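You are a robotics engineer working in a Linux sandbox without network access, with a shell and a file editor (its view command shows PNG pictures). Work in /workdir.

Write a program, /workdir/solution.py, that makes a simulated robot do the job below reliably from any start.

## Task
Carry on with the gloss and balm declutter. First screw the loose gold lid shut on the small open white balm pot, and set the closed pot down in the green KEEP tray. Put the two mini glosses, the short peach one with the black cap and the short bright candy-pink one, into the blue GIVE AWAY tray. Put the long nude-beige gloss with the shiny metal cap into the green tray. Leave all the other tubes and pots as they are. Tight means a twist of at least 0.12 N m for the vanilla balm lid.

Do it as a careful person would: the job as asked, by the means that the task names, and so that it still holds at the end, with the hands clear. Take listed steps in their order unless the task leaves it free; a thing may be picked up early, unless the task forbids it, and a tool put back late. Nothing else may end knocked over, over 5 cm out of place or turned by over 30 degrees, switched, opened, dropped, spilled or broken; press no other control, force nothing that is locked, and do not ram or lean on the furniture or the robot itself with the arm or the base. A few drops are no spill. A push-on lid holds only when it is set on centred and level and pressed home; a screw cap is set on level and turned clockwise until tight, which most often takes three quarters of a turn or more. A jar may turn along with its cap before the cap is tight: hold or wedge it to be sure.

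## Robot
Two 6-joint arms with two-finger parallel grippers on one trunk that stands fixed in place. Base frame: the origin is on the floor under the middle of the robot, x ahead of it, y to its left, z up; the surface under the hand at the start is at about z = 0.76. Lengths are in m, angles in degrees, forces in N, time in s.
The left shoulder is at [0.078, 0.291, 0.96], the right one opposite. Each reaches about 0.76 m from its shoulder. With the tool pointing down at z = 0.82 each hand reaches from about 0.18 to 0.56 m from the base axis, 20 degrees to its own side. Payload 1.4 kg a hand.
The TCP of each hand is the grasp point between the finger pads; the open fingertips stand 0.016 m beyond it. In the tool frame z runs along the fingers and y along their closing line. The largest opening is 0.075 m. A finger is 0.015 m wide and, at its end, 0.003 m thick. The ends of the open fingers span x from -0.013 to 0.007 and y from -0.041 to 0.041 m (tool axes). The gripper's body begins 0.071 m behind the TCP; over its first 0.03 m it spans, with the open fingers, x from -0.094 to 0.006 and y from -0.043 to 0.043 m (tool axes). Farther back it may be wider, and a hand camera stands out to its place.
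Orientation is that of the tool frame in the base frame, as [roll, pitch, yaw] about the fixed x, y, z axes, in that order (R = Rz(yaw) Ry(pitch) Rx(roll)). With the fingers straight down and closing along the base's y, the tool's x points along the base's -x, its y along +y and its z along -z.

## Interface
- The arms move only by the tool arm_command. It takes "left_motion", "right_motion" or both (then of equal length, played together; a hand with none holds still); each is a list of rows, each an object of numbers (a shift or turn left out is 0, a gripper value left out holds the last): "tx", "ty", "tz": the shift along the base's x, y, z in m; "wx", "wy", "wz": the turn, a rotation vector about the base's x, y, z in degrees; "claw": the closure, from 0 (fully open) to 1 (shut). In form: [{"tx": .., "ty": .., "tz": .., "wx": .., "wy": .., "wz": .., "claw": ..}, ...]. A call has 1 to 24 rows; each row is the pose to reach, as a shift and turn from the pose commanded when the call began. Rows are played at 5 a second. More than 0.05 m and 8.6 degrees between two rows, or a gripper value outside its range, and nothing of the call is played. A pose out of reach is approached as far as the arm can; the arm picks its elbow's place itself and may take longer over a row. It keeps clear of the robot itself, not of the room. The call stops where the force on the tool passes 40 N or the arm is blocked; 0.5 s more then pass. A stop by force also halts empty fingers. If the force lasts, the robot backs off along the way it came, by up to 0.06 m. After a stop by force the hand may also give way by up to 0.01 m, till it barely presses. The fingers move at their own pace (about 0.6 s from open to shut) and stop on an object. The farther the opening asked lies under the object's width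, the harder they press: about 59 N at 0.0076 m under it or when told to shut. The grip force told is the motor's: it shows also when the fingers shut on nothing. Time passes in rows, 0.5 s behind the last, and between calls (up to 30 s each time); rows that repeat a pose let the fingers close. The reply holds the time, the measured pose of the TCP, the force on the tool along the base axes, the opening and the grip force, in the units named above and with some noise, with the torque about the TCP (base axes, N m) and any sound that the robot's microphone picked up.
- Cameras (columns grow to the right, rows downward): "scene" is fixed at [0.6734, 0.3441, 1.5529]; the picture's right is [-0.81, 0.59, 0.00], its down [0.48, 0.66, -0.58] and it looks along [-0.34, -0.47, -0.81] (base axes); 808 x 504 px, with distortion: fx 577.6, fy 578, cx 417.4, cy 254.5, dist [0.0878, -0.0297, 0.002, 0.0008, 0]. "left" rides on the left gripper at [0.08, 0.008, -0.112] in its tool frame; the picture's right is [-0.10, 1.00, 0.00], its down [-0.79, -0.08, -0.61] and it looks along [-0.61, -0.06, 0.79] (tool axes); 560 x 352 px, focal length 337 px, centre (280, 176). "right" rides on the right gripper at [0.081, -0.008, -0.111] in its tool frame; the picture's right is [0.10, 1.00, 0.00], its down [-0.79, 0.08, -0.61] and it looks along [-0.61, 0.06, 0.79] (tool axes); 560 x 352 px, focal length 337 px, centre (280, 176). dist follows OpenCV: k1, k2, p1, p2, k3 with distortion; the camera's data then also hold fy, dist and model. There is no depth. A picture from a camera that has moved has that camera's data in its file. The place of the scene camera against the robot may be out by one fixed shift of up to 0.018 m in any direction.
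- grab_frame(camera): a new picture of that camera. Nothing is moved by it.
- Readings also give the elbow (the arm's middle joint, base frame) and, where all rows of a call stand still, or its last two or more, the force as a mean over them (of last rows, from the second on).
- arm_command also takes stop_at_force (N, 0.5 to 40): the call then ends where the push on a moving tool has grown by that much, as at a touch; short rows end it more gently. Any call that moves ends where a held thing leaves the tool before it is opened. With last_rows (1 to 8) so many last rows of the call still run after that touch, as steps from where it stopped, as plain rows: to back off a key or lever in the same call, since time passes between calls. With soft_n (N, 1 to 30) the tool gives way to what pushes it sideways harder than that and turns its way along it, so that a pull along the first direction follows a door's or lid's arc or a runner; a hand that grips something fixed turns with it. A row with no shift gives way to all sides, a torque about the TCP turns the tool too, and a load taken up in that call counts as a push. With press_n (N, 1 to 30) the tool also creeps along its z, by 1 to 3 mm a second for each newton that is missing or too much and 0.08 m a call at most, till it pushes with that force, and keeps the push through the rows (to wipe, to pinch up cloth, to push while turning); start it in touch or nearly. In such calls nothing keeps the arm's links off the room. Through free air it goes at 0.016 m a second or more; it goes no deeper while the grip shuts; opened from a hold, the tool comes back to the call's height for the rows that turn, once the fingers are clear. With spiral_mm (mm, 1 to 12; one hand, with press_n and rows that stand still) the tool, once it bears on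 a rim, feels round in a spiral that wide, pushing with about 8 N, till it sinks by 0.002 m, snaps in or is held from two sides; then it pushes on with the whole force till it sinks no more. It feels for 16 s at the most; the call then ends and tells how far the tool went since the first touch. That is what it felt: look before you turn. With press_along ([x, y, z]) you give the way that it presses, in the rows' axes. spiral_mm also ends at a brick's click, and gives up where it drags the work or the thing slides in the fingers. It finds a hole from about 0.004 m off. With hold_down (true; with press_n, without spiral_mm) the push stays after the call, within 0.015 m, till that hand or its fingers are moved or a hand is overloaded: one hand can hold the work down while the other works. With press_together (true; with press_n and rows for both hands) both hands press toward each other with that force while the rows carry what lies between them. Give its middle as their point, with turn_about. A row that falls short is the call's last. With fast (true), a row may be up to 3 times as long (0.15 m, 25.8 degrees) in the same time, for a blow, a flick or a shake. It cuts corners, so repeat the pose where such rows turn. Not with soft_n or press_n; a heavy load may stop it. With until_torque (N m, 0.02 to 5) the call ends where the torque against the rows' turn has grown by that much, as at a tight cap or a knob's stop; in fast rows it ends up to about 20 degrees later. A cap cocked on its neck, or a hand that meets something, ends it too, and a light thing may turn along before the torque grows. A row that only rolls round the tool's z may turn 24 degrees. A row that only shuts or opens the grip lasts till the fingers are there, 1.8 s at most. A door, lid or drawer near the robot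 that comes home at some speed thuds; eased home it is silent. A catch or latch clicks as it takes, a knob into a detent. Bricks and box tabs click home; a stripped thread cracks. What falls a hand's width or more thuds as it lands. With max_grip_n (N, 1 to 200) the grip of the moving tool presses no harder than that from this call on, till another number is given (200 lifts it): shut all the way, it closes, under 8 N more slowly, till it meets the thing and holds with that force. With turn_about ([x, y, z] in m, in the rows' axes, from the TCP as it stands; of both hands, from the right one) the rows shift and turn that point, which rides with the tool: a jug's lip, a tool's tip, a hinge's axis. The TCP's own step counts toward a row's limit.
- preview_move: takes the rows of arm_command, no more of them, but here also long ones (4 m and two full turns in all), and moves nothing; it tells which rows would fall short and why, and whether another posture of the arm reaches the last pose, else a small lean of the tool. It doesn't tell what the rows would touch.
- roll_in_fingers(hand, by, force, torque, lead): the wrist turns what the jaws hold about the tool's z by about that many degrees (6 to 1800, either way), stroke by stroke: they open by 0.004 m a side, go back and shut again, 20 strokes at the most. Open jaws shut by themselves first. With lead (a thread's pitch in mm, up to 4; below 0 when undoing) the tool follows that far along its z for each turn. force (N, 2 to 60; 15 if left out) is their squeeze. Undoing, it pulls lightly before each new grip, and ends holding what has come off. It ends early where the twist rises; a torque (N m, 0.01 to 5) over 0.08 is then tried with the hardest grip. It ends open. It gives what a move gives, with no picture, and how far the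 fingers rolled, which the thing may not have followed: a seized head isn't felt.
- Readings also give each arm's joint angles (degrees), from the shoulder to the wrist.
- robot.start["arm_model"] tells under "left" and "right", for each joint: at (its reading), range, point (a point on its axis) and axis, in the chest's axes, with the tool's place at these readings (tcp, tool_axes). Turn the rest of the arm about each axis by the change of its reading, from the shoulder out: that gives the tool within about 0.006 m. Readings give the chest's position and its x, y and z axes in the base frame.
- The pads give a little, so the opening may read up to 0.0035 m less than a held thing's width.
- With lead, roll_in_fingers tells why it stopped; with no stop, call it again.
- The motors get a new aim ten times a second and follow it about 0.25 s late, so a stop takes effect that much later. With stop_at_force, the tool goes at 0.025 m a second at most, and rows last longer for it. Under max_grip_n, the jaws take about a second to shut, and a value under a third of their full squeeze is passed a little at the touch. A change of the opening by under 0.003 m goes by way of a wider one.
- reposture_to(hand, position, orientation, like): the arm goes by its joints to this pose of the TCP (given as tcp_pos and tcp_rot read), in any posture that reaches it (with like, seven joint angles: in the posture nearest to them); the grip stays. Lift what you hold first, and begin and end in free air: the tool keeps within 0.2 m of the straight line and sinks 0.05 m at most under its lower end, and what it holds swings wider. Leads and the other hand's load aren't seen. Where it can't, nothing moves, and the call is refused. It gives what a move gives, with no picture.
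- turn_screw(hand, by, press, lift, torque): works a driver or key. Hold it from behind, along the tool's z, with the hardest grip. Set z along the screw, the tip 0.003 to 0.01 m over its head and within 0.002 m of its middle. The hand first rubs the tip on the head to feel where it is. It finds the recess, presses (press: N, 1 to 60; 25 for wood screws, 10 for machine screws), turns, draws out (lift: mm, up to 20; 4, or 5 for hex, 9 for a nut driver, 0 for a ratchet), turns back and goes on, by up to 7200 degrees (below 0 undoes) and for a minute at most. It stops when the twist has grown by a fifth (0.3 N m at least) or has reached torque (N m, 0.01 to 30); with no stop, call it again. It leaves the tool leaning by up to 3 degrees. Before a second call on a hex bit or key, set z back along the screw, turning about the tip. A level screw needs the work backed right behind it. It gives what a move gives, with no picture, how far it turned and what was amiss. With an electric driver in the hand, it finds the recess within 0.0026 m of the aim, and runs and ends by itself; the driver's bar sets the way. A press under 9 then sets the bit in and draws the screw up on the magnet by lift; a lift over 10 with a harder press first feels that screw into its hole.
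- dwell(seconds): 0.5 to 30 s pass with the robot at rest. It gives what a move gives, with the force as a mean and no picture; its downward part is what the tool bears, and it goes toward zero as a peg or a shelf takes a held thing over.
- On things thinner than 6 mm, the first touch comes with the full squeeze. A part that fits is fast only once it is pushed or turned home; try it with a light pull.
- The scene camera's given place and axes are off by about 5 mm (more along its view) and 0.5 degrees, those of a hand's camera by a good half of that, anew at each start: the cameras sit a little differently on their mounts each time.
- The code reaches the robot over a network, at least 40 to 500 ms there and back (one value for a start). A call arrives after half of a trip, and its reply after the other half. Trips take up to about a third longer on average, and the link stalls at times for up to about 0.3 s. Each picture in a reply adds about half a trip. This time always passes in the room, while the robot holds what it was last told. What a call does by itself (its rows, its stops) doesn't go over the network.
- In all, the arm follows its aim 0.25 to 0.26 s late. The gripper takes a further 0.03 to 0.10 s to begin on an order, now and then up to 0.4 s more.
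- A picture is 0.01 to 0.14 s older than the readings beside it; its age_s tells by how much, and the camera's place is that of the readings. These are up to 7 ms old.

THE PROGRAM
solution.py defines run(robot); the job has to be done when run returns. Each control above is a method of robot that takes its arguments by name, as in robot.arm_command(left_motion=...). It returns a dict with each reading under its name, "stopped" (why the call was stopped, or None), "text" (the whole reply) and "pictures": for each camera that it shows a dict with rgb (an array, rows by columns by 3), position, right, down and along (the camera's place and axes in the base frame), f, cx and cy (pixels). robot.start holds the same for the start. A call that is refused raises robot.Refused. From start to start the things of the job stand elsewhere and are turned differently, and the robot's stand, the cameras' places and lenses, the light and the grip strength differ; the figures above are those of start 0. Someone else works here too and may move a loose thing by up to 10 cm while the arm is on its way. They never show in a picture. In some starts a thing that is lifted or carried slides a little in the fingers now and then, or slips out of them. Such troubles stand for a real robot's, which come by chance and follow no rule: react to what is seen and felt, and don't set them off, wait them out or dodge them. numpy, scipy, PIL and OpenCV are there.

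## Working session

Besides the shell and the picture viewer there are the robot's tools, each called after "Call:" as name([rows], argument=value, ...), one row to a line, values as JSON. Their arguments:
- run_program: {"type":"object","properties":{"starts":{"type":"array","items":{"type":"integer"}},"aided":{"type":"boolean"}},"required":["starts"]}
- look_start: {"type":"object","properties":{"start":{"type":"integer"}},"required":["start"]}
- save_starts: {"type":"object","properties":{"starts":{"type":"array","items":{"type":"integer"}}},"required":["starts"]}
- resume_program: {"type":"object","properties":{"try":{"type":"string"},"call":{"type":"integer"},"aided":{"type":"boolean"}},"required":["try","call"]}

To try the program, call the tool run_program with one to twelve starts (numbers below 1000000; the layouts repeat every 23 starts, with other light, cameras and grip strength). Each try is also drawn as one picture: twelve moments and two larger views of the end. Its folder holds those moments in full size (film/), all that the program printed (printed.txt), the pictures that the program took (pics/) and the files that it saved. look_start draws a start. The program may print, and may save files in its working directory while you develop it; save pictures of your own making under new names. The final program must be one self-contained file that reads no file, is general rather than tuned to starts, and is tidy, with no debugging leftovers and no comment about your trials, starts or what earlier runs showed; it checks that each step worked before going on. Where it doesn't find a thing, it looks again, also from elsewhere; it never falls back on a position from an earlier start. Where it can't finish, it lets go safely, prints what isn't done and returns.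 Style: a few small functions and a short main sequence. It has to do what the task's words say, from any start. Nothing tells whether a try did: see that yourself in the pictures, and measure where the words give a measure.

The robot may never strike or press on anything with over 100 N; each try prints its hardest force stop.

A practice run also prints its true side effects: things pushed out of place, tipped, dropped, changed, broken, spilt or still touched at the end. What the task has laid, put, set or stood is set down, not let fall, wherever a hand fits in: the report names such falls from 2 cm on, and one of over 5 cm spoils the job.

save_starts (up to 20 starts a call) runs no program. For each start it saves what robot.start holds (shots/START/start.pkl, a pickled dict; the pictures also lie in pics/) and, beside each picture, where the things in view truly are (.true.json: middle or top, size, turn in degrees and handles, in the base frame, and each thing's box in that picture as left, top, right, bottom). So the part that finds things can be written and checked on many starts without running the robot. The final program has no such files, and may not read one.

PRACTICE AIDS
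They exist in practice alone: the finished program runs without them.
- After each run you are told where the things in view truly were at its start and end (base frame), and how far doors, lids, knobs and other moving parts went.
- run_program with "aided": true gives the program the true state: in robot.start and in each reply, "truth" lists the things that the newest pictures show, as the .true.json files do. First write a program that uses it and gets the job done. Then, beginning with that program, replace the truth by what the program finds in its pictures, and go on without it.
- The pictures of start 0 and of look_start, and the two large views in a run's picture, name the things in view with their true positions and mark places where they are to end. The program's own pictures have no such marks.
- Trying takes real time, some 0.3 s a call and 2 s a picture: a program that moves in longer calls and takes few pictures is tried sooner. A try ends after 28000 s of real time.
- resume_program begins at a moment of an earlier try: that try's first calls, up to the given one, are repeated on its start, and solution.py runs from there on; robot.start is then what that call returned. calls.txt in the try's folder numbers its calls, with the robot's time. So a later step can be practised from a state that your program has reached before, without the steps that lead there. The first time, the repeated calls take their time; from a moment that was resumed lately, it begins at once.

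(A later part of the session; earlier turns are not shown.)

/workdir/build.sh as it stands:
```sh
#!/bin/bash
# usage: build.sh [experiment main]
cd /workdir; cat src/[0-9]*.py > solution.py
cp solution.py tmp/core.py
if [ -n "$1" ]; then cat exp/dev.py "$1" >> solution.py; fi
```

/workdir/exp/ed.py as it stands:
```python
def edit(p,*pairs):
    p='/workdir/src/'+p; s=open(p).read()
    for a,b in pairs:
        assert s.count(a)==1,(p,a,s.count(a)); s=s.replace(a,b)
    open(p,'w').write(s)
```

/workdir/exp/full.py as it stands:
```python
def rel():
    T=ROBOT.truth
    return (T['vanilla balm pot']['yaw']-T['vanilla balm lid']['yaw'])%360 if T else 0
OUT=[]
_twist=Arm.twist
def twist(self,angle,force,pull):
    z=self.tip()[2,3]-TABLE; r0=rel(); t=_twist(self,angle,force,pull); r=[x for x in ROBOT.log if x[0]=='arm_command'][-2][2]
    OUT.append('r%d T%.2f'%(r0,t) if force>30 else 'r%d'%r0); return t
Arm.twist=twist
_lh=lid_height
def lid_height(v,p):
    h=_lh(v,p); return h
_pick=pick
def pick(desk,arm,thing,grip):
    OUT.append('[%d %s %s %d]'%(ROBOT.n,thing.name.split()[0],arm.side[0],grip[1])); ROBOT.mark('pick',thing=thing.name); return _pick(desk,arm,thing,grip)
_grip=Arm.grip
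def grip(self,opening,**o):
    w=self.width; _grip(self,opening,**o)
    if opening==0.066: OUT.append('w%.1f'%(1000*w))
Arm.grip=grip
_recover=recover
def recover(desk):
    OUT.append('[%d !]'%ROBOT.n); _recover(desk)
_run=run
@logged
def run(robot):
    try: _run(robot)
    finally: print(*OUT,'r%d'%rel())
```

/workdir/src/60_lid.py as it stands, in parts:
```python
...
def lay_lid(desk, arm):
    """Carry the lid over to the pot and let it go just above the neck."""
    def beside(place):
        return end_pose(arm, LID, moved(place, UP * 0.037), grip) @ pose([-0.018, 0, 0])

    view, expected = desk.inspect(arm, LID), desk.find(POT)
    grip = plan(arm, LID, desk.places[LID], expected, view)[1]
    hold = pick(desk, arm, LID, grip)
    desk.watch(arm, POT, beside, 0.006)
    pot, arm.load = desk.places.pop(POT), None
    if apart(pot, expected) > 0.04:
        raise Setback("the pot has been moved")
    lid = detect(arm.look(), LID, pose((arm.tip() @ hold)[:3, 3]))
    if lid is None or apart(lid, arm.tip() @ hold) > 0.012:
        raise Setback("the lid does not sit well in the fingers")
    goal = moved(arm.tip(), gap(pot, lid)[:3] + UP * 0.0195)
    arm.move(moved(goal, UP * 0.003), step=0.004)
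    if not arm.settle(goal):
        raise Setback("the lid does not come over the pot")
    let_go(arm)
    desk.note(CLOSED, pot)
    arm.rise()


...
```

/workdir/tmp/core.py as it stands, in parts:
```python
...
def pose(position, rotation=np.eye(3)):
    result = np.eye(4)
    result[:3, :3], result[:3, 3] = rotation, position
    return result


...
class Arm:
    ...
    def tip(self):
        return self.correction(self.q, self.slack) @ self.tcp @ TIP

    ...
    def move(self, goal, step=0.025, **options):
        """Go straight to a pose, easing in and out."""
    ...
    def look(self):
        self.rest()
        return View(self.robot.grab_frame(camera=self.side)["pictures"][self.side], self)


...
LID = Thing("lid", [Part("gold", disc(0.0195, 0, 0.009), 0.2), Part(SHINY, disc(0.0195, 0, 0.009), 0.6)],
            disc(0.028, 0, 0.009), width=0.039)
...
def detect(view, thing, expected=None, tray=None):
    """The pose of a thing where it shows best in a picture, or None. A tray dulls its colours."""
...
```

```bash
cd /workdir/exp && python3 - <<'EOF'
from ed import edit
edit('60_lid.py',('''    lid = detect(arm.look(), LID, pose((arm.tip() @ hold)[:3, 3]))
''','''    arm.move(arm.tip() @ pose([-0.018, 0, 0]))  # so that the lid shows against the table, not against the pot
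    lid = detect(arm.look(), LID, pose((arm.tip() @ hold)[:3, 3]))
'''))
EOF
cd .. && ./build.sh exp/full.py
```

```text
(no output)
```

Call:
run_program(starts=[119,120,121,122,137,140], aided=true)

```text
start 119: the program ran to its end; ended at 864 s after 394 calls; force stops 0; side effects: none; picture: runs/048_start119/film.png
truly, at the start (base frame, m): vanilla balm pot middle [0.462, 0.095, 0.768], turned 161.0 degrees; keep tray top [0.293, -0.134, 0.764], turned -153.0 degrees; peach mini lip gloss middle [0.59, 0.213, 0.767], turned -39.0 degrees; give away tray middle [0.33, 0.171, 0.774], turned -4.0 degrees; pink mini lip gloss middle [0.601, 0.203, 0.766], turned -39.0 degrees; nude lip gloss middle [0.529, -0.115, 0.767], turned -174.0 degrees; keep tray middle [0.293, -0.134, 0.774], turned -153.0 degrees; vanilla balm lid middle [0.52, 0.01, 0.764], turned -90.0 degrees; peach mini lip gloss wand middle [0.6, 0.225, 0.767], turned -39.0 degrees; dusty rose lip gloss middle [0.619, 0.203, 0.767], turned -40.0 degrees; pink mini lip gloss wand middle [0.609, 0.213, 0.766], turned -39.0 degrees; nude lip gloss wand middle [0.531, -0.134, 0.767], turned -174.0 degrees; plum lip gloss middle [0.627, 0.189, 0.767], turned -40.0 degrees; pearl lip oil middle [0.636, 0.158, 0.769], turned -40.0 degrees; slim lilac lip gloss middle [0.641, 0.186, 0.765], turned -41.0 degrees; dusty rose lip gloss wand middle [0.63, 0.216, 0.767], turned -40.0 degrees
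truly, at the end (base frame, m): vanilla balm pot middle [0.32, -0.102, 0.772], turned 111.0 degrees; keep tray top [0.293, -0.134, 0.764], turned -153.0 degrees; peach mini lip gloss middle [0.305, 0.161, 0.771], turned -96.0 degrees; give away tray middle [0.33, 0.171, 0.774], turned -4.0 degrees; pink mini lip gloss middle [0.336, 0.194, 0.77], turned -90.0 degrees; nude lip gloss middle [0.28, -0.166, 0.771], turned -63.0 degrees; keep tray middle [0.293, -0.134, 0.774], turned -153.0 degrees; pink mini lip gloss wand middle [0.349, 0.194, 0.77], turned -90.0 degrees; glass of water middle [0.5, -0.5, 0.806], turned -90.0 degrees; nude lip gloss wand middle [0.296, -0.157, 0.771], turned -63.0 degrees; peach mini lip gloss wand middle [0.321, 0.159, 0.771], turned -96.0 degrees; vanilla balm lid middle [0.32, -0.102, 0.779], turned -135.0 degrees; makeup brush middle [0.56, -0.39, 0.776], turned -10.0 degrees; swatch tile middle [0.58, 0.505, 0.763], turned -87.0 degrees
[71 open l 4] [99 lid l 24] w37.7 w37.7 r246 r354 r101 r209 T0.22 r247 T0.35 r247 T0.35 [236 closed l 0] [277 peach l 28] [310 pink l 32] [346 nude r 0] r246

start 120: the program ran to its end; ended at 695 s after 383 calls; force stops 0; side effects: none; picture: runs/048_start120/film.png
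truly, at the start (base frame, m): vanilla balm pot middle [0.486, 0.009, 0.768], turned -150.0 degrees; keep tray top [0.382, -0.317, 0.764], turned -72.0 degrees; peach mini lip gloss middle [0.59, 0.113, 0.767], turned -39.0 degrees; give away tray middle [0.477, 0.153, 0.774], turned -109.0 degrees; pink mini lip gloss middle [0.601, 0.103, 0.766], turned -39.0 degrees; nude lip gloss middle [0.529, -0.215, 0.767], turned -174.0 degrees; keep tray middle [0.382, -0.317, 0.774], turned -72.0 degrees; vanilla balm lid middle [0.52, -0.09, 0.764], turned -90.0 degrees; nude lip gloss wand middle [0.531, -0.234, 0.767], turned -174.0 degrees; peach mini lip gloss wand middle [0.6, 0.125, 0.767], turned -39.0 degrees; dusty rose lip gloss middle [0.619, 0.103, 0.767], turned -40.0 degrees; pink mini lip gloss wand middle [0.609, 0.113, 0.766], turned -39.0 degrees; plum lip gloss middle [0.627, 0.089, 0.767], turned -40.0 degrees; clear lip gloss middle [0.604, -0.202, 0.767], turned 176.0 degrees; clear lip gloss wand middle [0.603, -0.221, 0.767], turned 176.0 degrees; pearl lip oil middle [0.636, 0.058, 0.769], turned -40.0 degrees
truly, at the end (base frame, m): vanilla balm pot middle [0.405, -0.345, 0.772], turned -125.0 degrees; keep tray top [0.382, -0.317, 0.764], turned -72.0 degrees; peach mini lip gloss middle [0.48, 0.124, 0.771], turned -21.0 degrees; give away tray middle [0.477, 0.153, 0.774], turned -109.0 degrees; pink mini lip gloss middle [0.454, 0.164, 0.77], turned -18.0 degrees; nude lip gloss middle [0.368, -0.338, 0.771], turned 18.0 degrees; keep tray middle [0.382, -0.317, 0.774], turned -72.0 degrees; nude lip gloss wand middle [0.363, -0.32, 0.771], turned 18.0 degrees; vanilla balm lid middle [0.405, -0.345, 0.779], turned -142.0 degrees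; pink mini lip gloss wand middle [0.458, 0.176, 0.77], turned -18.0 degrees; glass of water middle [0.5, -0.6, 0.806], turned -90.0 degrees; swatch tile middle [0.58, 0.405, 0.763], turned -87.0 degrees; makeup brush middle [0.56, -0.49, 0.776], turned -10.0 degrees; peach mini lip gloss wand middle [0.486, 0.139, 0.771], turned -21.0 degrees; clear lip gloss wand middle [0.603, -0.221, 0.767], turned 176.0 degrees; coral lip gloss middle [0.617, -0.232, 0.767], turned -4.0 degrees
[70 open r 16] [100 lid r 0] w37.3 w37.2 r18 r124 r232 r339 T0.25 r18 T0.28 r17 T0.33 [228 closed r 0] [263 peach l 28] [296 pink l 32] [338 nude r 0] r17

start 121: the program ran to its end; ended at 698 s after 370 calls; force stops 0; side effects: none; picture: runs/048_start121/film.png
truly, at the start (base frame, m): vanilla balm pot middle [0.522, 0.19, 0.768], turned 137.0 degrees; keep tray top [0.386, -0.098, 0.764], turned -35.0 degrees; peach mini lip gloss middle [0.59, 0.213, 0.767], turned -39.0 degrees; give away tray middle [0.381, 0.347, 0.774], turned 1.0 degrees; pink mini lip gloss middle [0.601, 0.203, 0.766], turned -39.0 degrees; nude lip gloss middle [0.529, -0.115, 0.767], turned -174.0 degrees; keep tray middle [0.386, -0.098, 0.774], turned -35.0 degrees; vanilla balm lid middle [0.52, 0.01, 0.764], turned -90.0 degrees; nude lip gloss wand middle [0.531, -0.134, 0.767], turned -174.0 degrees; peach mini lip gloss wand middle [0.6, 0.225, 0.767], turned -39.0 degrees; pink mini lip gloss wand middle [0.609, 0.213, 0.766], turned -39.0 degrees; dusty rose lip gloss middle [0.619, 0.203, 0.767], turned -40.0 degrees; plum lip gloss middle [0.627, 0.189, 0.767], turned -40.0 degrees; dusty rose lip gloss wand middle [0.63, 0.216, 0.767], turned -40.0 degrees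; pearl lip oil middle [0.636, 0.158, 0.769], turned -40.0 degrees; slim lilac lip gloss middle [0.641, 0.186, 0.765], turned -41.0 degrees
truly, at the end (base frame, m): vanilla balm pot middle [0.422, -0.104, 0.772], turned -95.0 degrees; keep tray top [0.386, -0.098, 0.764], turned -35.0 degrees; peach mini lip gloss middle [0.406, 0.353, 0.771], turned 90.0 degrees; give away tray middle [0.381, 0.347, 0.774], turned 1.0 degrees; pink mini lip gloss middle [0.377, 0.327, 0.77], turned 93.0 degrees; nude lip gloss middle [0.351, -0.098, 0.771], turned -125.0 degrees; keep tray middle [0.386, -0.098, 0.774], turned -35.0 degrees; pink mini lip gloss wand middle [0.364, 0.326, 0.77], turned 93.0 degrees; peach mini lip gloss wand middle [0.39, 0.353, 0.771], turned 90.0 degrees; glass of water middle [0.5, -0.5, 0.806], turned -90.0 degrees; nude lip gloss wand middle [0.367, -0.109, 0.771], turned -125.0 degrees; vanilla balm lid middle [0.422, -0.104, 0.779], turned -37.0 degrees; makeup brush middle [0.56, -0.39, 0.776], turned -10.0 degrees; swatch tile middle [0.58, 0.505, 0.763], turned -87.0 degrees
[70 open l 0] [95 lid l 24] w37.6 w37.5 r303 r50 r157 r264 T0.25 r303 T0.31 r303 T0.34 [223 closed l 24] [257 peach l 28] [294 pink l 32] [328 nude r 0] r302

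start 122: the program ran to its end; ended at 892 s after 511 calls; force stops 0; side effects: none; picture: runs/048_start122/film.png
truly, at the start (base frame, m): vanilla balm pot middle [0.501, 0.144, 0.768], turned 24.0 degrees; keep tray top [0.406, -0.208, 0.764], turned 166.0 degrees; peach mini lip gloss middle [0.59, 0.163, 0.767], turned -39.0 degrees; give away tray middle [0.364, 0.279, 0.774], turned -100.0 degrees; pink mini lip gloss middle [0.601, 0.153, 0.766], turned -39.0 degrees; nude lip gloss middle [0.529, -0.165, 0.767], turned -174.0 degrees; keep tray middle [0.406, -0.208, 0.774], turned 166.0 degrees; vanilla balm lid middle [0.52, -0.04, 0.764], turned -90.0 degrees; nude lip gloss wand middle [0.531, -0.184, 0.767], turned -174.0 degrees; clear lip gloss middle [0.604, -0.152, 0.767], turned 176.0 degrees; clear lip gloss wand middle [0.603, -0.171, 0.767], turned 176.0 degrees; coral lip gloss wand middle [0.619, -0.164, 0.767], turned -4.0 degrees; slim cherry lipstick middle [0.62, -0.046, 0.766], turned -22.0 degrees; coral lip gloss middle [0.617, -0.182, 0.767], turned -4.0 degrees; slim cherry lipstick cap middle [0.638, -0.001, 0.766], turned -22.0 degrees; swatch tile middle [0.58, 0.455, 0.763], turned -87.0 degrees
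truly, at the end (base frame, m): vanilla balm pot middle [0.408, -0.114, 0.772], turned 48.0 degrees; keep tray top [0.37, -0.121, 0.764], turned 163.0 degrees; peach mini lip gloss middle [0.374, 0.25, 0.771], turned -12.0 degrees; give away tray middle [0.364, 0.279, 0.774], turned -100.0 degrees; pink mini lip gloss middle [0.348, 0.285, 0.77], turned -7.0 degrees; nude lip gloss middle [0.345, -0.134, 0.771], turned -107.0 degrees; keep tray middle [0.37, -0.121, 0.774], turned 163.0 degrees; pink mini lip gloss wand middle [0.349, 0.297, 0.77], turned -7.0 degrees; peach mini lip gloss wand middle [0.378, 0.265, 0.771], turned -12.0 degrees; nude lip gloss wand middle [0.363, -0.139, 0.771], turned -107.0 degrees; vanilla balm lid middle [0.408, -0.114, 0.779], turned -25.0 degrees; makeup brush middle [0.56, -0.44, 0.776], turned -10.0 degrees; swatch tile middle [0.58, 0.455, 0.763], turned -87.0 degrees
Trying again: a pose is out of reach
Trying again: the nude gloss is not to be seen
[73 open l 8] [103 lid r 16] w37.5 w37.8 r73 r181 r288 r35 T0.28 r72 T0.32 r73 T0.36 [240 closed r 8] [289 peach l 28] [326 pink l 32] [376 nude r 0] [381 !] [392 !] [467 nude r 0] r73

start 137: the program ran to its end; ended at 798 s after 452 calls; force stops 0; side effects: none; picture: runs/048_start137/film.png
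truly, at the start (base frame, m): vanilla balm pot middle [0.395, -0.008, 0.768], turned 69.0 degrees; keep tray top [0.335, -0.191, 0.764], turned 28.0 degrees; peach mini lip gloss middle [0.54, 0.113, 0.767], turned -39.0 degrees; give away tray middle [0.377, 0.207, 0.774], turned -78.0 degrees; pink mini lip gloss middle [0.551, 0.103, 0.766], turned -39.0 degrees; nude lip gloss middle [0.479, -0.215, 0.767], turned -174.0 degrees; keep tray middle [0.335, -0.191, 0.774], turned 28.0 degrees; vanilla balm lid middle [0.47, -0.09, 0.764], turned -90.0 degrees; nude lip gloss wand middle [0.481, -0.234, 0.767], turned -174.0 degrees; swatch tile middle [0.53, 0.405, 0.763], turned -87.0 degrees; clear lip gloss middle [0.554, -0.202, 0.767], turned 176.0 degrees; clear lip gloss wand middle [0.553, -0.221, 0.767], turned 176.0 degrees; coral lip gloss wand middle [0.569, -0.214, 0.767], turned -4.0 degrees; coral lip gloss middle [0.567, -0.232, 0.767], turned -4.0 degrees; slim cherry lipstick middle [0.57, -0.096, 0.766], turned -22.0 degrees; slim cherry lipstick cap middle [0.588, -0.051, 0.766], turned -22.0 degrees
truly, at the end (base frame, m): vanilla balm pot middle [0.356, -0.158, 0.772], turned 70.0 degrees; keep tray top [0.333, -0.189, 0.764], turned 28.0 degrees; peach mini lip gloss middle [0.395, 0.184, 0.771], turned 11.0 degrees; give away tray middle [0.377, 0.207, 0.774], turned -78.0 degrees; pink mini lip gloss middle [0.358, 0.205, 0.77], turned 13.0 degrees; nude lip gloss middle [0.352, -0.201, 0.771], turned 118.0 degrees; keep tray middle [0.333, -0.189, 0.774], turned 28.0 degrees; nude lip gloss wand middle [0.335, -0.21, 0.771], turned 118.0 degrees; pink mini lip gloss wand middle [0.355, 0.217, 0.77], turned 13.0 degrees; peach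 mini lip gloss wand middle [0.392, 0.2, 0.771], turned 11.0 degrees; vanilla balm lid middle [0.356, -0.158, 0.779], turned -53.0 degrees; glass of water middle [0.45, -0.6, 0.806], turned -90.0 degrees; swatch tile middle [0.53, 0.405, 0.763], turned -87.0 degrees; makeup brush middle [0.51, -0.49, 0.776], turned -10.0 degrees; clear lip gloss wand middle [0.553, -0.221, 0.767], turned 176.0 degrees; coral lip gloss middle [0.567, -0.232, 0.767], turned -4.0 degrees
Trying again: a pose is out of reach
[71 open r 0] [75 !] [148 open r 0] [173 lid r 0] w37.4 w37.8 r123 r231 r337 r85 T0.28 r123 T0.37 r123 T0.31 [306 closed r 0] [344 peach l 20] [377 pink l 20] [410 nude r 0] r123

start 140: the program ran to its end; ended at 762 s after 381 calls; force stops 0; side effects: none; picture: runs/048_start140/film.png
truly, at the start (base frame, m): vanilla balm pot middle [0.521, -0.005, 0.768], turned 75.0 degrees; keep tray top [0.422, -0.151, 0.764], turned 133.0 degrees; peach mini lip gloss middle [0.64, 0.113, 0.767], turned -39.0 degrees; give away tray middle [0.364, 0.206, 0.774], turned 159.0 degrees; pink mini lip gloss middle [0.651, 0.103, 0.766], turned -39.0 degrees; nude lip gloss middle [0.579, -0.215, 0.767], turned -174.0 degrees; keep tray middle [0.422, -0.151, 0.774], turned 133.0 degrees; vanilla balm lid middle [0.57, -0.09, 0.764], turned -90.0 degrees; nude lip gloss wand middle [0.581, -0.234, 0.767], turned -174.0 degrees; clear lip gloss middle [0.654, -0.202, 0.767], turned 176.0 degrees; clear lip gloss wand middle [0.653, -0.221, 0.767], turned 176.0 degrees; slim cherry lipstick middle [0.67, -0.096, 0.766], turned -22.0 degrees; coral lip gloss wand middle [0.669, -0.214, 0.767], turned -4.0 degrees; coral lip gloss middle [0.667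, -0.232, 0.767], turned -4.0 degrees; slim cherry lipstick cap middle [0.688, -0.051, 0.766], turned -22.0 degrees
truly, at the end (base frame, m): vanilla balm pot middle [0.382, -0.139, 0.772], turned 134.0 degrees; keep tray top [0.422, -0.151, 0.764], turned 133.0 degrees; peach mini lip gloss middle [0.393, 0.209, 0.771], turned 69.0 degrees; give away tray middle [0.364, 0.206, 0.774], turned 159.0 degrees; pink mini lip gloss middle [0.357, 0.191, 0.77], turned 71.0 degrees; nude lip gloss middle [0.453, -0.152, 0.771], turned 42.0 degrees; keep tray middle [0.422, -0.151, 0.774], turned 133.0 degrees; peach mini lip gloss wand middle [0.378, 0.215, 0.771], turned 69.0 degrees; pink mini lip gloss wand middle [0.345, 0.195, 0.77], turned 71.0 degrees; vanilla balm lid middle [0.382, -0.139, 0.779], turned -16.0 degrees; nude lip gloss wand middle [0.44, -0.138, 0.771], turned 42.0 degrees; glass of water middle [0.55, -0.6, 0.806], turned -90.0 degrees; swatch tile middle [0.63, 0.405, 0.763], turned -87.0 degrees; makeup brush middle [0.61, -0.49, 0.776], turned -10.0 degrees
[73 open r 20] [98 lid r 20] w37.3 w37.6 r149 r257 r5 r113 T0.23 r150 T0.31 r150 T0.28 [230 closed r 0] [271 peach l 36] [303 pink l 40] [338 nude r 0] r150
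```

```bash
cd /workdir; ls; ls src exp; wc -l src/*.py; cat build.sh
```

```text
build.sh
exp
pics
runs
shots
solution.py
src
start0
tmp
tools_montage.py
exp:
ba.py
carry.py
data.py
dbg.py
dev.py
e1.py
e10.py
e11.py
e12.py
e2.py
e3.py
e4.py
e5.py
e6.py
e7.py
e8.py
e9.py
ed.py
ev.py
evaldet.py
fault.py
fault_lid.py
fills.py
fitmodel.py
frow.py
full.py
gauge.py
golds.py
iktest.py
inhand.py
inhand2.py
intray.py
intray2.py
intray3.py
kin.py
lagt.py
lagt2.py
lagt3.py
lays.py
lh.py
lib0.py
lib1.py
lidlib.py
localz.py
margins.py
mklooks.py
mkref.py
mkstate.py
moved.py
redetect.py
replay.py
rooms.py
rough.py
samples.py
samples2.py
settles.py
show.py
slots.py
stress.py
strokes.py
t27.py
trace.py
votes.py
votes2.py

src:
00_head.py
10_arm.py
20_view.py
30_calib.py
40_things.py
50_handling.py
60_lid.py
70_main.py
   83 src/00_head.py
  247 src/10_arm.py
  101 src/20_view.py
  106 src/30_calib.py
  153 src/40_things.py
  245 src/50_handling.py
  130 src/60_lid.py
   43 src/70_main.py
 1108 total
#!/bin/bash
# usage: build.sh [experiment main]
cd /workdir; cat src/[0-9]*.py > solution.py
cp solution.py tmp/core.py
if [ -n "$1" ]; then cat exp/dev.py "$1" >> solution.py; fi
```

```bash
cd /workdir; cat src/00_head.py src/10_arm.py src/20_view.py
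```

```text
"""Gloss and balm declutter.

Each arm first measures its own errors from the wood grain that its hand camera sees.
Every thing is then found by colour and shape, looked at from close by, gripped with the
fingertips and carried low over the table. Lengths are in m and angles in degrees.
"""
from contextlib import suppress
from dataclasses import dataclass
from functools import cached_property
from itertools import chain, combinations, product
from typing import NamedTuple

import cv2
import numpy as np
from scipy.ndimage import map_coordinates
from scipy.optimize import least_squares, minimize
from scipy.spatial.transform import Rotation

TABLE = 0.76
UP = np.array([0.0, 0.0, 1.0])


class Setback(Exception):
    """A step did not work and may be tried again."""


class Overload(Setback):
    """The arm has stopped at its force limit."""


# ---------------------------------------------------------------- geometry

def turn(vector):
    return cv2.Rodrigues(np.radians(np.asarray(vector, float)))[0]


def pose(position, rotation=np.eye(3)):
    result = np.eye(4)
    result[:3, :3], result[:3, 3] = rotation, position
    return result


def gap(goal, start):
    """Shift and turn, in base axes, that lead from one pose to another."""
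    spin = Rotation.from_matrix(goal[:3, :3] @ start[:3, :3].T).as_rotvec(degrees=True)
    return np.r_[goal[:3, 3] - start[:3, 3], spin]


def moved(start, shift, spin=(0, 0, 0)):
    return pose(start[:3, 3] + shift, turn(spin) @ start[:3, :3])


def lifted(start, z):
    return moved(start, UP * (z - start[2, 3]))


def transform(matrix, points):
    """Apply a pose, a homography or a camera matrix to rows of points."""
    result = points @ matrix[:, :-1].T + matrix[:, -1]
    return result[..., :-1] / result[..., -1:]


def hand(position, yaw, lean, roll=0.0):
    """Pose of fingertips that point down, leaning out towards the heading yaw."""
    return pose(position, turn(UP * yaw) @ turn([roll, 0, 0]) @ turn([0, 180 - lean, 0]))


def heading(vector):
    return np.degrees(np.arctan2(vector[1], vector[0]))


def nearest(angle, target, period):
    return target + (angle - target + period / 2) % period - period / 2


def apart(first, second):
    return np.linalg.norm(first[:2, 3] - second[:2, 3])


def along(angle):
    return np.array([np.cos(np.radians(angle)), np.sin(np.radians(angle)), 0.0])


# ---------------------------------------------------------------- arms

OPENING = 0.075
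TIP = pose([0.003, 0, 0.016])
JOINTS = [0, 1, 3, 4, 5, 6]  # the third of the seven readings never changes
ROW_KEYS = ["tx", "ty", "tz", "wx", "wy", "wz"]
CRUISE = TABLE + 0.045
LEAST_ELBOW = 26  # a straighter arm sways
MARGIN = np.array([2, 2, 3.5, 1.5, 2, 2])
STIFFNESS = np.radians([80, 80, 80, 10, 10, 10])
DEAD_BAND = np.array([0.17, 0.7, 0.45, 0.3, 0.3, 0.28])
SHOULDER_LAG = 9.4  # with more, the arm counts as blocked
BACKLASH = np.array([0.14, 0.02, 0.02, 0.02, 0.08, 0.05])
# Spread of the errors: joint zeros, sag under weight, base height and tilt, camera mount.
ERROR_SPREAD = np.r_[0.01, 1, 1, 2, 2, 2, 0.01, 1, 1, 3, 3, 0.01, 0.003, 0.5, 0.5, [0.003] * 3, [0.4] * 3]


class Arm:
    """One arm, steered by the true pose of the point between its fingertips."""

    def __init__(self, robot, side):
        model = robot.start["arm_model"][side]
        chest = pose(robot.start["chest position"], np.transpose(robot.start["chest axes"]))
        self.robot, self.side = robot, side
        self.sign = 1 if side == "left" else -1
        self.zero = np.array(model["at"])[JOINTS]
        self.limits = np.array(model["range"])[JOINTS].T
        self.limits[0, 2] = LEAST_ELBOW
        self.pivots = transform(chest, np.array(model["point"])[JOINTS])
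        self.axes = np.array(model["axis"])[JOINTS] @ chest[:3, :3].T
        self.home = chest @ pose(model["tcp"], Rotation.from_matrix(np.transpose(model["tool_axes"])).as_matrix())
        self.error = np.zeros(len(ERROR_SPREAD))
        self.q, self.aim, self.slack = self.zero, self.zero, np.zeros(6)
        self.load, self.origin, self.parked, self.woods = None, None, False, []
        self.habit = 0  # the yaw that the hand prefers, from the arm's own bearing
        self.read(robot.start)

    def read(self, reply):
        q = np.array(reply[self.side + "_joint angles"])[JOINTS]
        angles = Rotation.from_euler("xyz", reply[self.side + "_tcp_rot"], degrees=True)
        self.tcp = pose(reply[self.side + "_tcp_pos"], angles.as_matrix())
        self.slack = np.clip(self.slack + q - self.q, -BACKLASH, BACKLASH)
        self.q, self.reply, self.width = q, reply, reply[self.side + "_width"]

    def chain(self, q):
        """Pose of the TCP as the motors read it, and the fingertips' motion per degree."""
        frame, pivots, axes = np.eye(4), [], []
        for pivot, axis, angle in zip(self.pivots, self.axes, q - self.zero):
            pivots.append(transform(frame, pivot))
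            axes.append(frame[:3, :3] @ axis)
            rotation = turn(axis * angle)
            frame = frame @ pose(pivot - rotation @ pivot, rotation)
        tcp = frame @ self.home
        levers = np.cross(axes, (tcp @ TIP)[:3, 3] - np.array(pivots))
        return tcp, np.vstack([np.radians(levers.T), np.transpose(axes)])

    def true_angles(self, q):
        """Joint angles with the errors of their zeros and the sag under the hand's weight."""
        tcp, jacobian = self.chain(q)
        centre = tcp[:3, :3] @ [-0.045, 0, -0.14]
        weight = np.degrees(jacobian[2]) + np.cross(jacobian[3:].T, centre)[:, 2]
        return q + self.error[:6] + self.error[6:12] * weight

    def correction(self, q, slack):
        """Transform from where the hand is read to where it truly is."""
        tilt = turn([*self.error[13:15], 0])
        base = pose(self.pivots[0] - tilt @ self.pivots[0] + UP * self.error[12], tilt)
        return base @ self.chain(self.true_angles(q) - slack)[0] @ np.linalg.inv(self.chain(q)[0])

    def tip(self):
        return self.correction(self.q, self.slack) @ self.tcp @ TIP

    def bears(self):
        """Whether the hand presses on something below it."""
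        return self.reply[self.side + "_force"][2] > 9

    def solve(self, goal, q, margin=1.0):
        """Joint angles that bring the fingertips to a pose, or None if it is out of reach."""
        rounding = np.linalg.inv(self.chain(self.q)[0]) @ self.tcp
        low, high = self.limits[0] + margin * MARGIN, self.limits[1] - margin * MARGIN
        for _ in range(20):
            tcp, jacobian = self.chain(q)
            miss = gap(goal, self.correction(q, self.slack) @ tcp @ rounding @ TIP)
            if np.abs(miss[:3]).max() < 5e-5 and np.abs(miss[3:]).max() < 0.02:
                return q
            step = np.linalg.lstsq(jacobian, miss, rcond=None)[0]
            q = np.clip(q + step / max(1, np.abs(step).max() / 25), low, high)
        return None

    def effort(self, goal):
        """How awkward it is to come to a pose from above, by the hand's tilt and twist and the elbow's straightness."""
        q = self.solve(lifted(goal, max(goal[2, 3], CRUISE)), self.zero, margin=2)
        if q is None:
            return np.inf
        tilt, twist = np.degrees(np.arccos(-goal[2, 2].clip(-1, 1))), abs(q[5] - self.sign * self.habit)
        return tilt + 2 * max(0, tilt - 32) + 0.8 * max(0, 56 - q[2]) + 2 * max(0, 45 - q[2]) + 0.06 * twist

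    def bearing(self, place):
        return heading(place[:2, 3] - self.pivots[0, :2])

    def distance(self, place):
        return apart(place, pose(self.pivots[0]))

    def send(self, aims, opening=None, **options):
        """Command a row for each set of joint angles."""
        start = self.chain(self.aim)[0]
        rows = [dict(zip(ROW_KEYS, gap(self.chain(aim)[0], start).tolist())) for aim in aims]
        if opening is not None:
            rows = [dict(row, claw=float(np.clip(1 - opening / OPENING, 0, 1))) for row in rows]
        try:
            self.read(self.robot.arm_command(**{self.side + "_motion": rows}, **options))
        except self.robot.Refused as refusal:
            raise Setback(refusal) from refusal
        self.aim, self.parked = aims[-1], False
        trouble = self.reply["stopped"] or next((key for key in self.reply if "out of reach" in key), None)
        if trouble:
            self.relax()
            raise (Overload if "force" in trouble else Setback)(trouble)

    def relax(self):
        """Make the commanded pose the measured one."""
        self.aim = self.q
        with suppress(self.robot.Refused):
            self.read(self.robot.reposture_to(hand=self.side, position=self.reply[self.side + "_tcp_pos"],
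                                              orientation=self.reply[self.side + "_tcp_rot"],
                                              like=self.reply[self.side + "_joint angles"]))

    def follow(self, path, **options):
        """Run through joint angles, leading each joint by its friction."""
        start, previous, lead, aims = self.q, self.q, self.aim - self.q, []
        for q, rest in zip(path, np.abs(path[-1] - np.array([self.q] + path[:-1]))):
            wanted = np.where(q > previous, DEAD_BAND, -DEAD_BAND)
            if np.abs(path[-1] - start).max() < 2:
                wanted = np.where((lead / wanted > 1) & (lead / wanted < 2), lead, wanted)
            lead = lead + np.clip(wanted - lead, -0.35, 0.35) * (np.maximum(rest, np.abs(path[-1] - start)) > 0.04)
            aims.append(q + lead)
            previous = q
        self.send(aims, **options)

    def posture(self, tip):
        """Place, yaw, lean and roll of the fingertips, with the yaw on the wrist's own side."""
        yaw, roll, pitch = Rotation.from_matrix(tip[:3, :3] @ turn([0, 180, 0])).as_euler("ZXY", degrees=True)
        return np.r_[tip[:3, 3], nearest(yaw, self.bearing(tip), 360), -pitch, roll]

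    def move(self, goal, step=0.025, **options):
        """Go straight to a pose, easing in and out."""
        start, end, q = self.posture(self.tip()), self.posture(goal), self.solve(goal, self.zero)
        if q is None:
            raise Setback("a pose is out of reach")
        rows = max(np.linalg.norm((end - start)[:3]) / step, (np.abs(q - self.q) / [4, 3, 4, 4.5, 4.5, 4.5]).max(),
                   np.linalg.norm(gap(goal, self.tip())[3:]) / 4.5)
        legs = int(rows / 22) + 1
        count = max(6, int(rows / legs) + 3)
        path = [self.q]
        for share in np.add.outer(range(legs), 0.5 - 0.5 * np.cos(np.pi * np.arange(1, count + 1) / count)).flat:
            x, y, z, *angles = start + (end - start) * share / legs
            path.append(self.solve(hand([x, y, z], *angles), path[-1], margin=0.5))
            if path[-1] is None:
                raise Setback("the way is out of reach")
        for leg in range(legs):
            self.follow(path[1 + leg * count:1 + (leg + 1) * count], **options)

    def settle(self, goal, sideways=0.0007, upright=0.0012):
        """Creep to a pose against the joints' friction, mostly with the wrist; tell if it got near."""
        def there():
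            miss = gap(goal, self.tip())
            return np.linalg.norm(miss[:2]) < sideways and abs(miss[2]) < upright

        weights = 1 / np.array([0.0002, 0.0002, 0.0005, 0.7, 0.7, 0.7])
        for gain in np.geomspace(1, 0.5, 16):
            if there():
                self.rest()
            if there() or self.bears():
                break
            jacobian = self.chain(self.q)[1]
            system = np.vstack([jacobian * weights[:, None], np.diag([10, 20, 8, 2.5, 2.5, 2.5])])
            step = np.linalg.lstsq(system, np.r_[gap(goal, self.tip()) * weights, np.zeros(6)], rcond=None)[0]
            step *= gain * (np.linalg.norm(jacobian[:3] * step, axis=0) > 0.0002)
            step += np.sign(step) * np.maximum(0, 0.55 * gain * DEAD_BAND - np.sign(step) * (self.aim - self.q))
            self.send([self.aim + step * share for share in (0.3, 0.7, 1, 1)])
        return np.linalg.norm(gap(goal, self.tip())[:3]) < 0.003

    def twist(self, angle, force, pull):
        """Turn the grip about the upright while pressing down; tell the torque that then holds the wrist back."""
        def press(q):
            lags = -np.degrees(self.chain(self.true_angles(q))[1][2]) / STIFFNESS
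            return lags * min(force, SHOULDER_LAG / lags[1])

        shares = [0.2, 0.4, 0.6, 0.8, 1, 1]
        self.send([self.aim + (self.q + press(self.q) - self.aim) * share for share in shares])
        start, path = self.tip(), [self.q]
        for share in np.linspace(0, 1, 24)[1:]:
            path.append(self.solve(moved(start, pull * min(1, 3 * share), UP * angle * share), path[-1], margin=0.5))
            if path[-1] is None:
                self.relax()
                raise Setback("the turn is out of reach")
        leads = np.clip(np.diff(path, axis=0) / 0.1, -1, 1) * DEAD_BAND * [1, 0, 1, 1, 1, 1]
        self.send([q + lead + press(q) for q, lead in zip(path[1:], leads)])
        torque = STIFFNESS[5] * (abs(self.aim[5] - self.q[5]) - DEAD_BAND[5])
        self.send([self.aim + (self.q - self.aim) * share for share in shares])
        return torque

    def rise(self):
        if self.tip()[2, 3] < CRUISE - 0.008:
            self.move(lifted(self.tip(), CRUISE), step=0.008)

    def cruise(self, goal, **options):
        """Go to a pose well above the table, drawing the hand in on the way if need be."""
        self.rise()
        try:
            self.move(goal, **options)
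        except Setback as setback:
            if "way is out of reach" not in str(setback):
                raise
            bearing = self.bearing((self.tip() + goal) / 2)
            self.move(lifted(hand(self.pivots[0] + 0.42 * along(bearing), bearing, 15), goal[2, 3]), **options)
            self.move(goal)

    def travel(self, goal, **options):
        """Go to any pose, by way of the cruising height unless it is close by."""
        far = apart(goal, self.tip()) > 0.012 or np.linalg.norm(gap(goal, self.tip())[3:]) > 15
        if far:
            self.cruise(lifted(goal, max(goal[2, 3], CRUISE)), **options)
        if not far or goal[2, 3] < CRUISE - 0.002:
            self.move(goal, step=0.008, **options)

    def park(self):
        if not self.parked:
            self.cruise(hand([0.24, self.sign * 0.40, TABLE + 0.19], 0, 0))
        self.parked = True

    def grip(self, opening, **options):
        self.send([self.aim] * 5, opening, **options)

    def rest(self):
        """Wait till the hand no longer sways."""
        for _ in range(6):
            before = self.tcp
            self.read(self.robot.dwell(seconds=0.5))
            if np.linalg.norm((self.tcp - before)[:3, 3]) < 0.0004:
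                return

    def look(self):
        self.rest()
        return View(self.robot.grab_frame(camera=self.side)["pictures"][self.side], self)


# ---------------------------------------------------------------- pictures

FINGER = np.array([*product((-0.005, 0.007), (0, 0.0045), [0.017]), *product((-0.06, 0.008), (-0.001, 0.026), [-0.06])])
# Middle and spread of each colour's tones: logs of red over green, green over blue and brightness.
COLOURS = {"wood": ([0.0, 0.0, -0.1], [0.10, 0.07, 0.45]),
           "black": ([-0.42, -0.22, -1.0], [0.07, 0.06, 0.38]),
           "white": ([-0.44, -0.19, 0.9], [0.05, 0.05, 0.40]),
           "cream": ([-0.44, -0.06, 1.05], [0.04, 0.04, 0.30]),
           "gold": ([-0.30, 0.16, 0.75], [0.07, 0.11, 0.35]),
           "beige": ([-0.255, -0.19, 0.8], [0.045, 0.035, 0.28]),
           "pearl": ([-0.33, -0.11, 0.8], [0.03, 0.025, 0.25]),
           "candy": ([0.11, -0.45, 0.55], [0.08, 0.06, 0.40]),
           "mauve": ([-0.13, -0.35, 0.3], [0.06, 0.05, 0.35]),
           "green": ([-0.60, -0.13, 0.75], [0.055, 0.045, 0.55]),
           "blue": ([-0.60, -0.35, 0.65], [0.06, 0.055, 0.60])}


class View:
    """A picture without distortion, and the camera's true place."""

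    def __init__(self, picture, arm=None):
        self.lens = np.array([[picture["f"], 0, picture["cx"] - 0.5],
                              [0, picture.get("fy", picture["f"]), picture["cy"] - 0.5], [0, 0, 1]])
        self.rgb = picture["rgb"].astype(np.float32)
        if picture.get("dist") is not None:
            self.rgb = cv2.undistort(self.rgb, self.lens, np.array(picture["dist"], float))
        axes = Rotation.from_matrix(np.transpose([picture["right"], picture["down"], picture["along"]]))
        self.given, self.arm = pose(picture["position"], axes.as_matrix()), arm
        logs = np.log(cv2.GaussianBlur(self.rgb, (0, 0), 0.8) + 4)
        self.raw_tones = np.dstack([logs[..., 0] - logs[..., 1], logs[..., 1] - logs[..., 2], logs.mean(2)])
        self.woods = arm.woods if arm else []
        brown = (self.raw_tones[..., 0] > 0.3) & (self.raw_tones[..., 2] < 4.9)
        self.woods.append(np.median(self.raw_tones[brown], axis=0))
        if arm:
            self.q, self.slack, self.tcp, self.width, self.load = arm.q, arm.slack, arm.tcp, arm.width, arm.load
        self.update()

    def update(self):
        """Place the camera by the arm's present calibration."""
        self.camera = self.given
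        if self.arm:
            correction = self.arm.correction(self.q, self.slack)
            self.camera = correction @ self.given @ pose(self.arm.error[15:18], turn(self.arm.error[18:]))
            self.tool = correction @ self.tcp
        self.matrix = self.lens @ np.linalg.inv(self.camera)[:3]

    def project(self, points):
        return transform(self.matrix, points)

    def plane(self, z):
        """Homography from x and y at a height to pixels."""
        return np.c_[self.matrix[:, :2], self.matrix[:, 2] * z + self.matrix[:, 3]]

    def ground(self, pixels, z=TABLE):
        return transform(np.linalg.inv(self.plane(z)), pixels)

    @cached_property
    def tones(self):
        """The pixels' tones against those that the wood has in this camera."""
        return self.raw_tones - np.median(self.woods, axis=0)

    def wood(self):
        return (np.abs(self.tones) < [0.27, 0.22, 0.55]).all(2)

    @cached_property
    def clear(self):
        """Pixels that the gripper and its load do not cover."""
        mask = np.ones(self.rgb.shape[:2], np.float32)
        if self.arm:
            bodies = [(FINGER + [0, self.width / 2, 0]) * [1, side, 1] for side in (1, -1)]
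            for corners in bodies + ([] if self.load is None else [transform(TIP, self.load)]):
                cv2.fillConvexPoly(mask, cv2.convexHull(np.int32(self.project(transform(self.tool, corners)))), 0)
            mask[285:] = 0
        return mask

    def even_tones(self):
        """The tones with shadows lifted, going by the wood around, and with overexposed hues restored."""
        hues, brightness = self.tones[..., :2], self.tones[..., 2]
        wood = self.clear * (np.abs(hues) < [0.16, 0.12]).all(2)
        shade = cv2.GaussianBlur(wood * brightness, (0, 0), 16) / (cv2.GaussianBlur(wood, (0, 0), 16) + 0.02)
        clipped = (self.rgb[..., :2] > 250) & (self.rgb[..., 2:] < [256, 245])
        hues = np.where(clipped, np.maximum(hues, np.float32(COLOURS["cream"][0][:2])), hues)
        return np.dstack([hues, brightness - np.minimum(shade + 0.1, 0)])

    @cached_property
    def odds(self):
        tones = self.even_tones()
        odds = {name: (1 + np.sum(((tones - np.float32(middle)) / np.float32(spread)) ** 2, axis=2) / 8) ** -6
                for name, (middle, spread) in COLOURS.items()}
        total = sum(odds.values()) + 0.003
        return {name: self.clear * value / total for name, value in odds.items()}

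    def share(self, colours):
        """How surely each pixel has one of some colours."""
        return sum(self.odds[name] for name in colours.split())

    def score(self, colours):
        """1 for some colours, 0 for glare and for what is covered, -1 for all else."""
        return self.share(colours) + self.share(colours + " white cream").clip(max=self.clear) - self.clear
```

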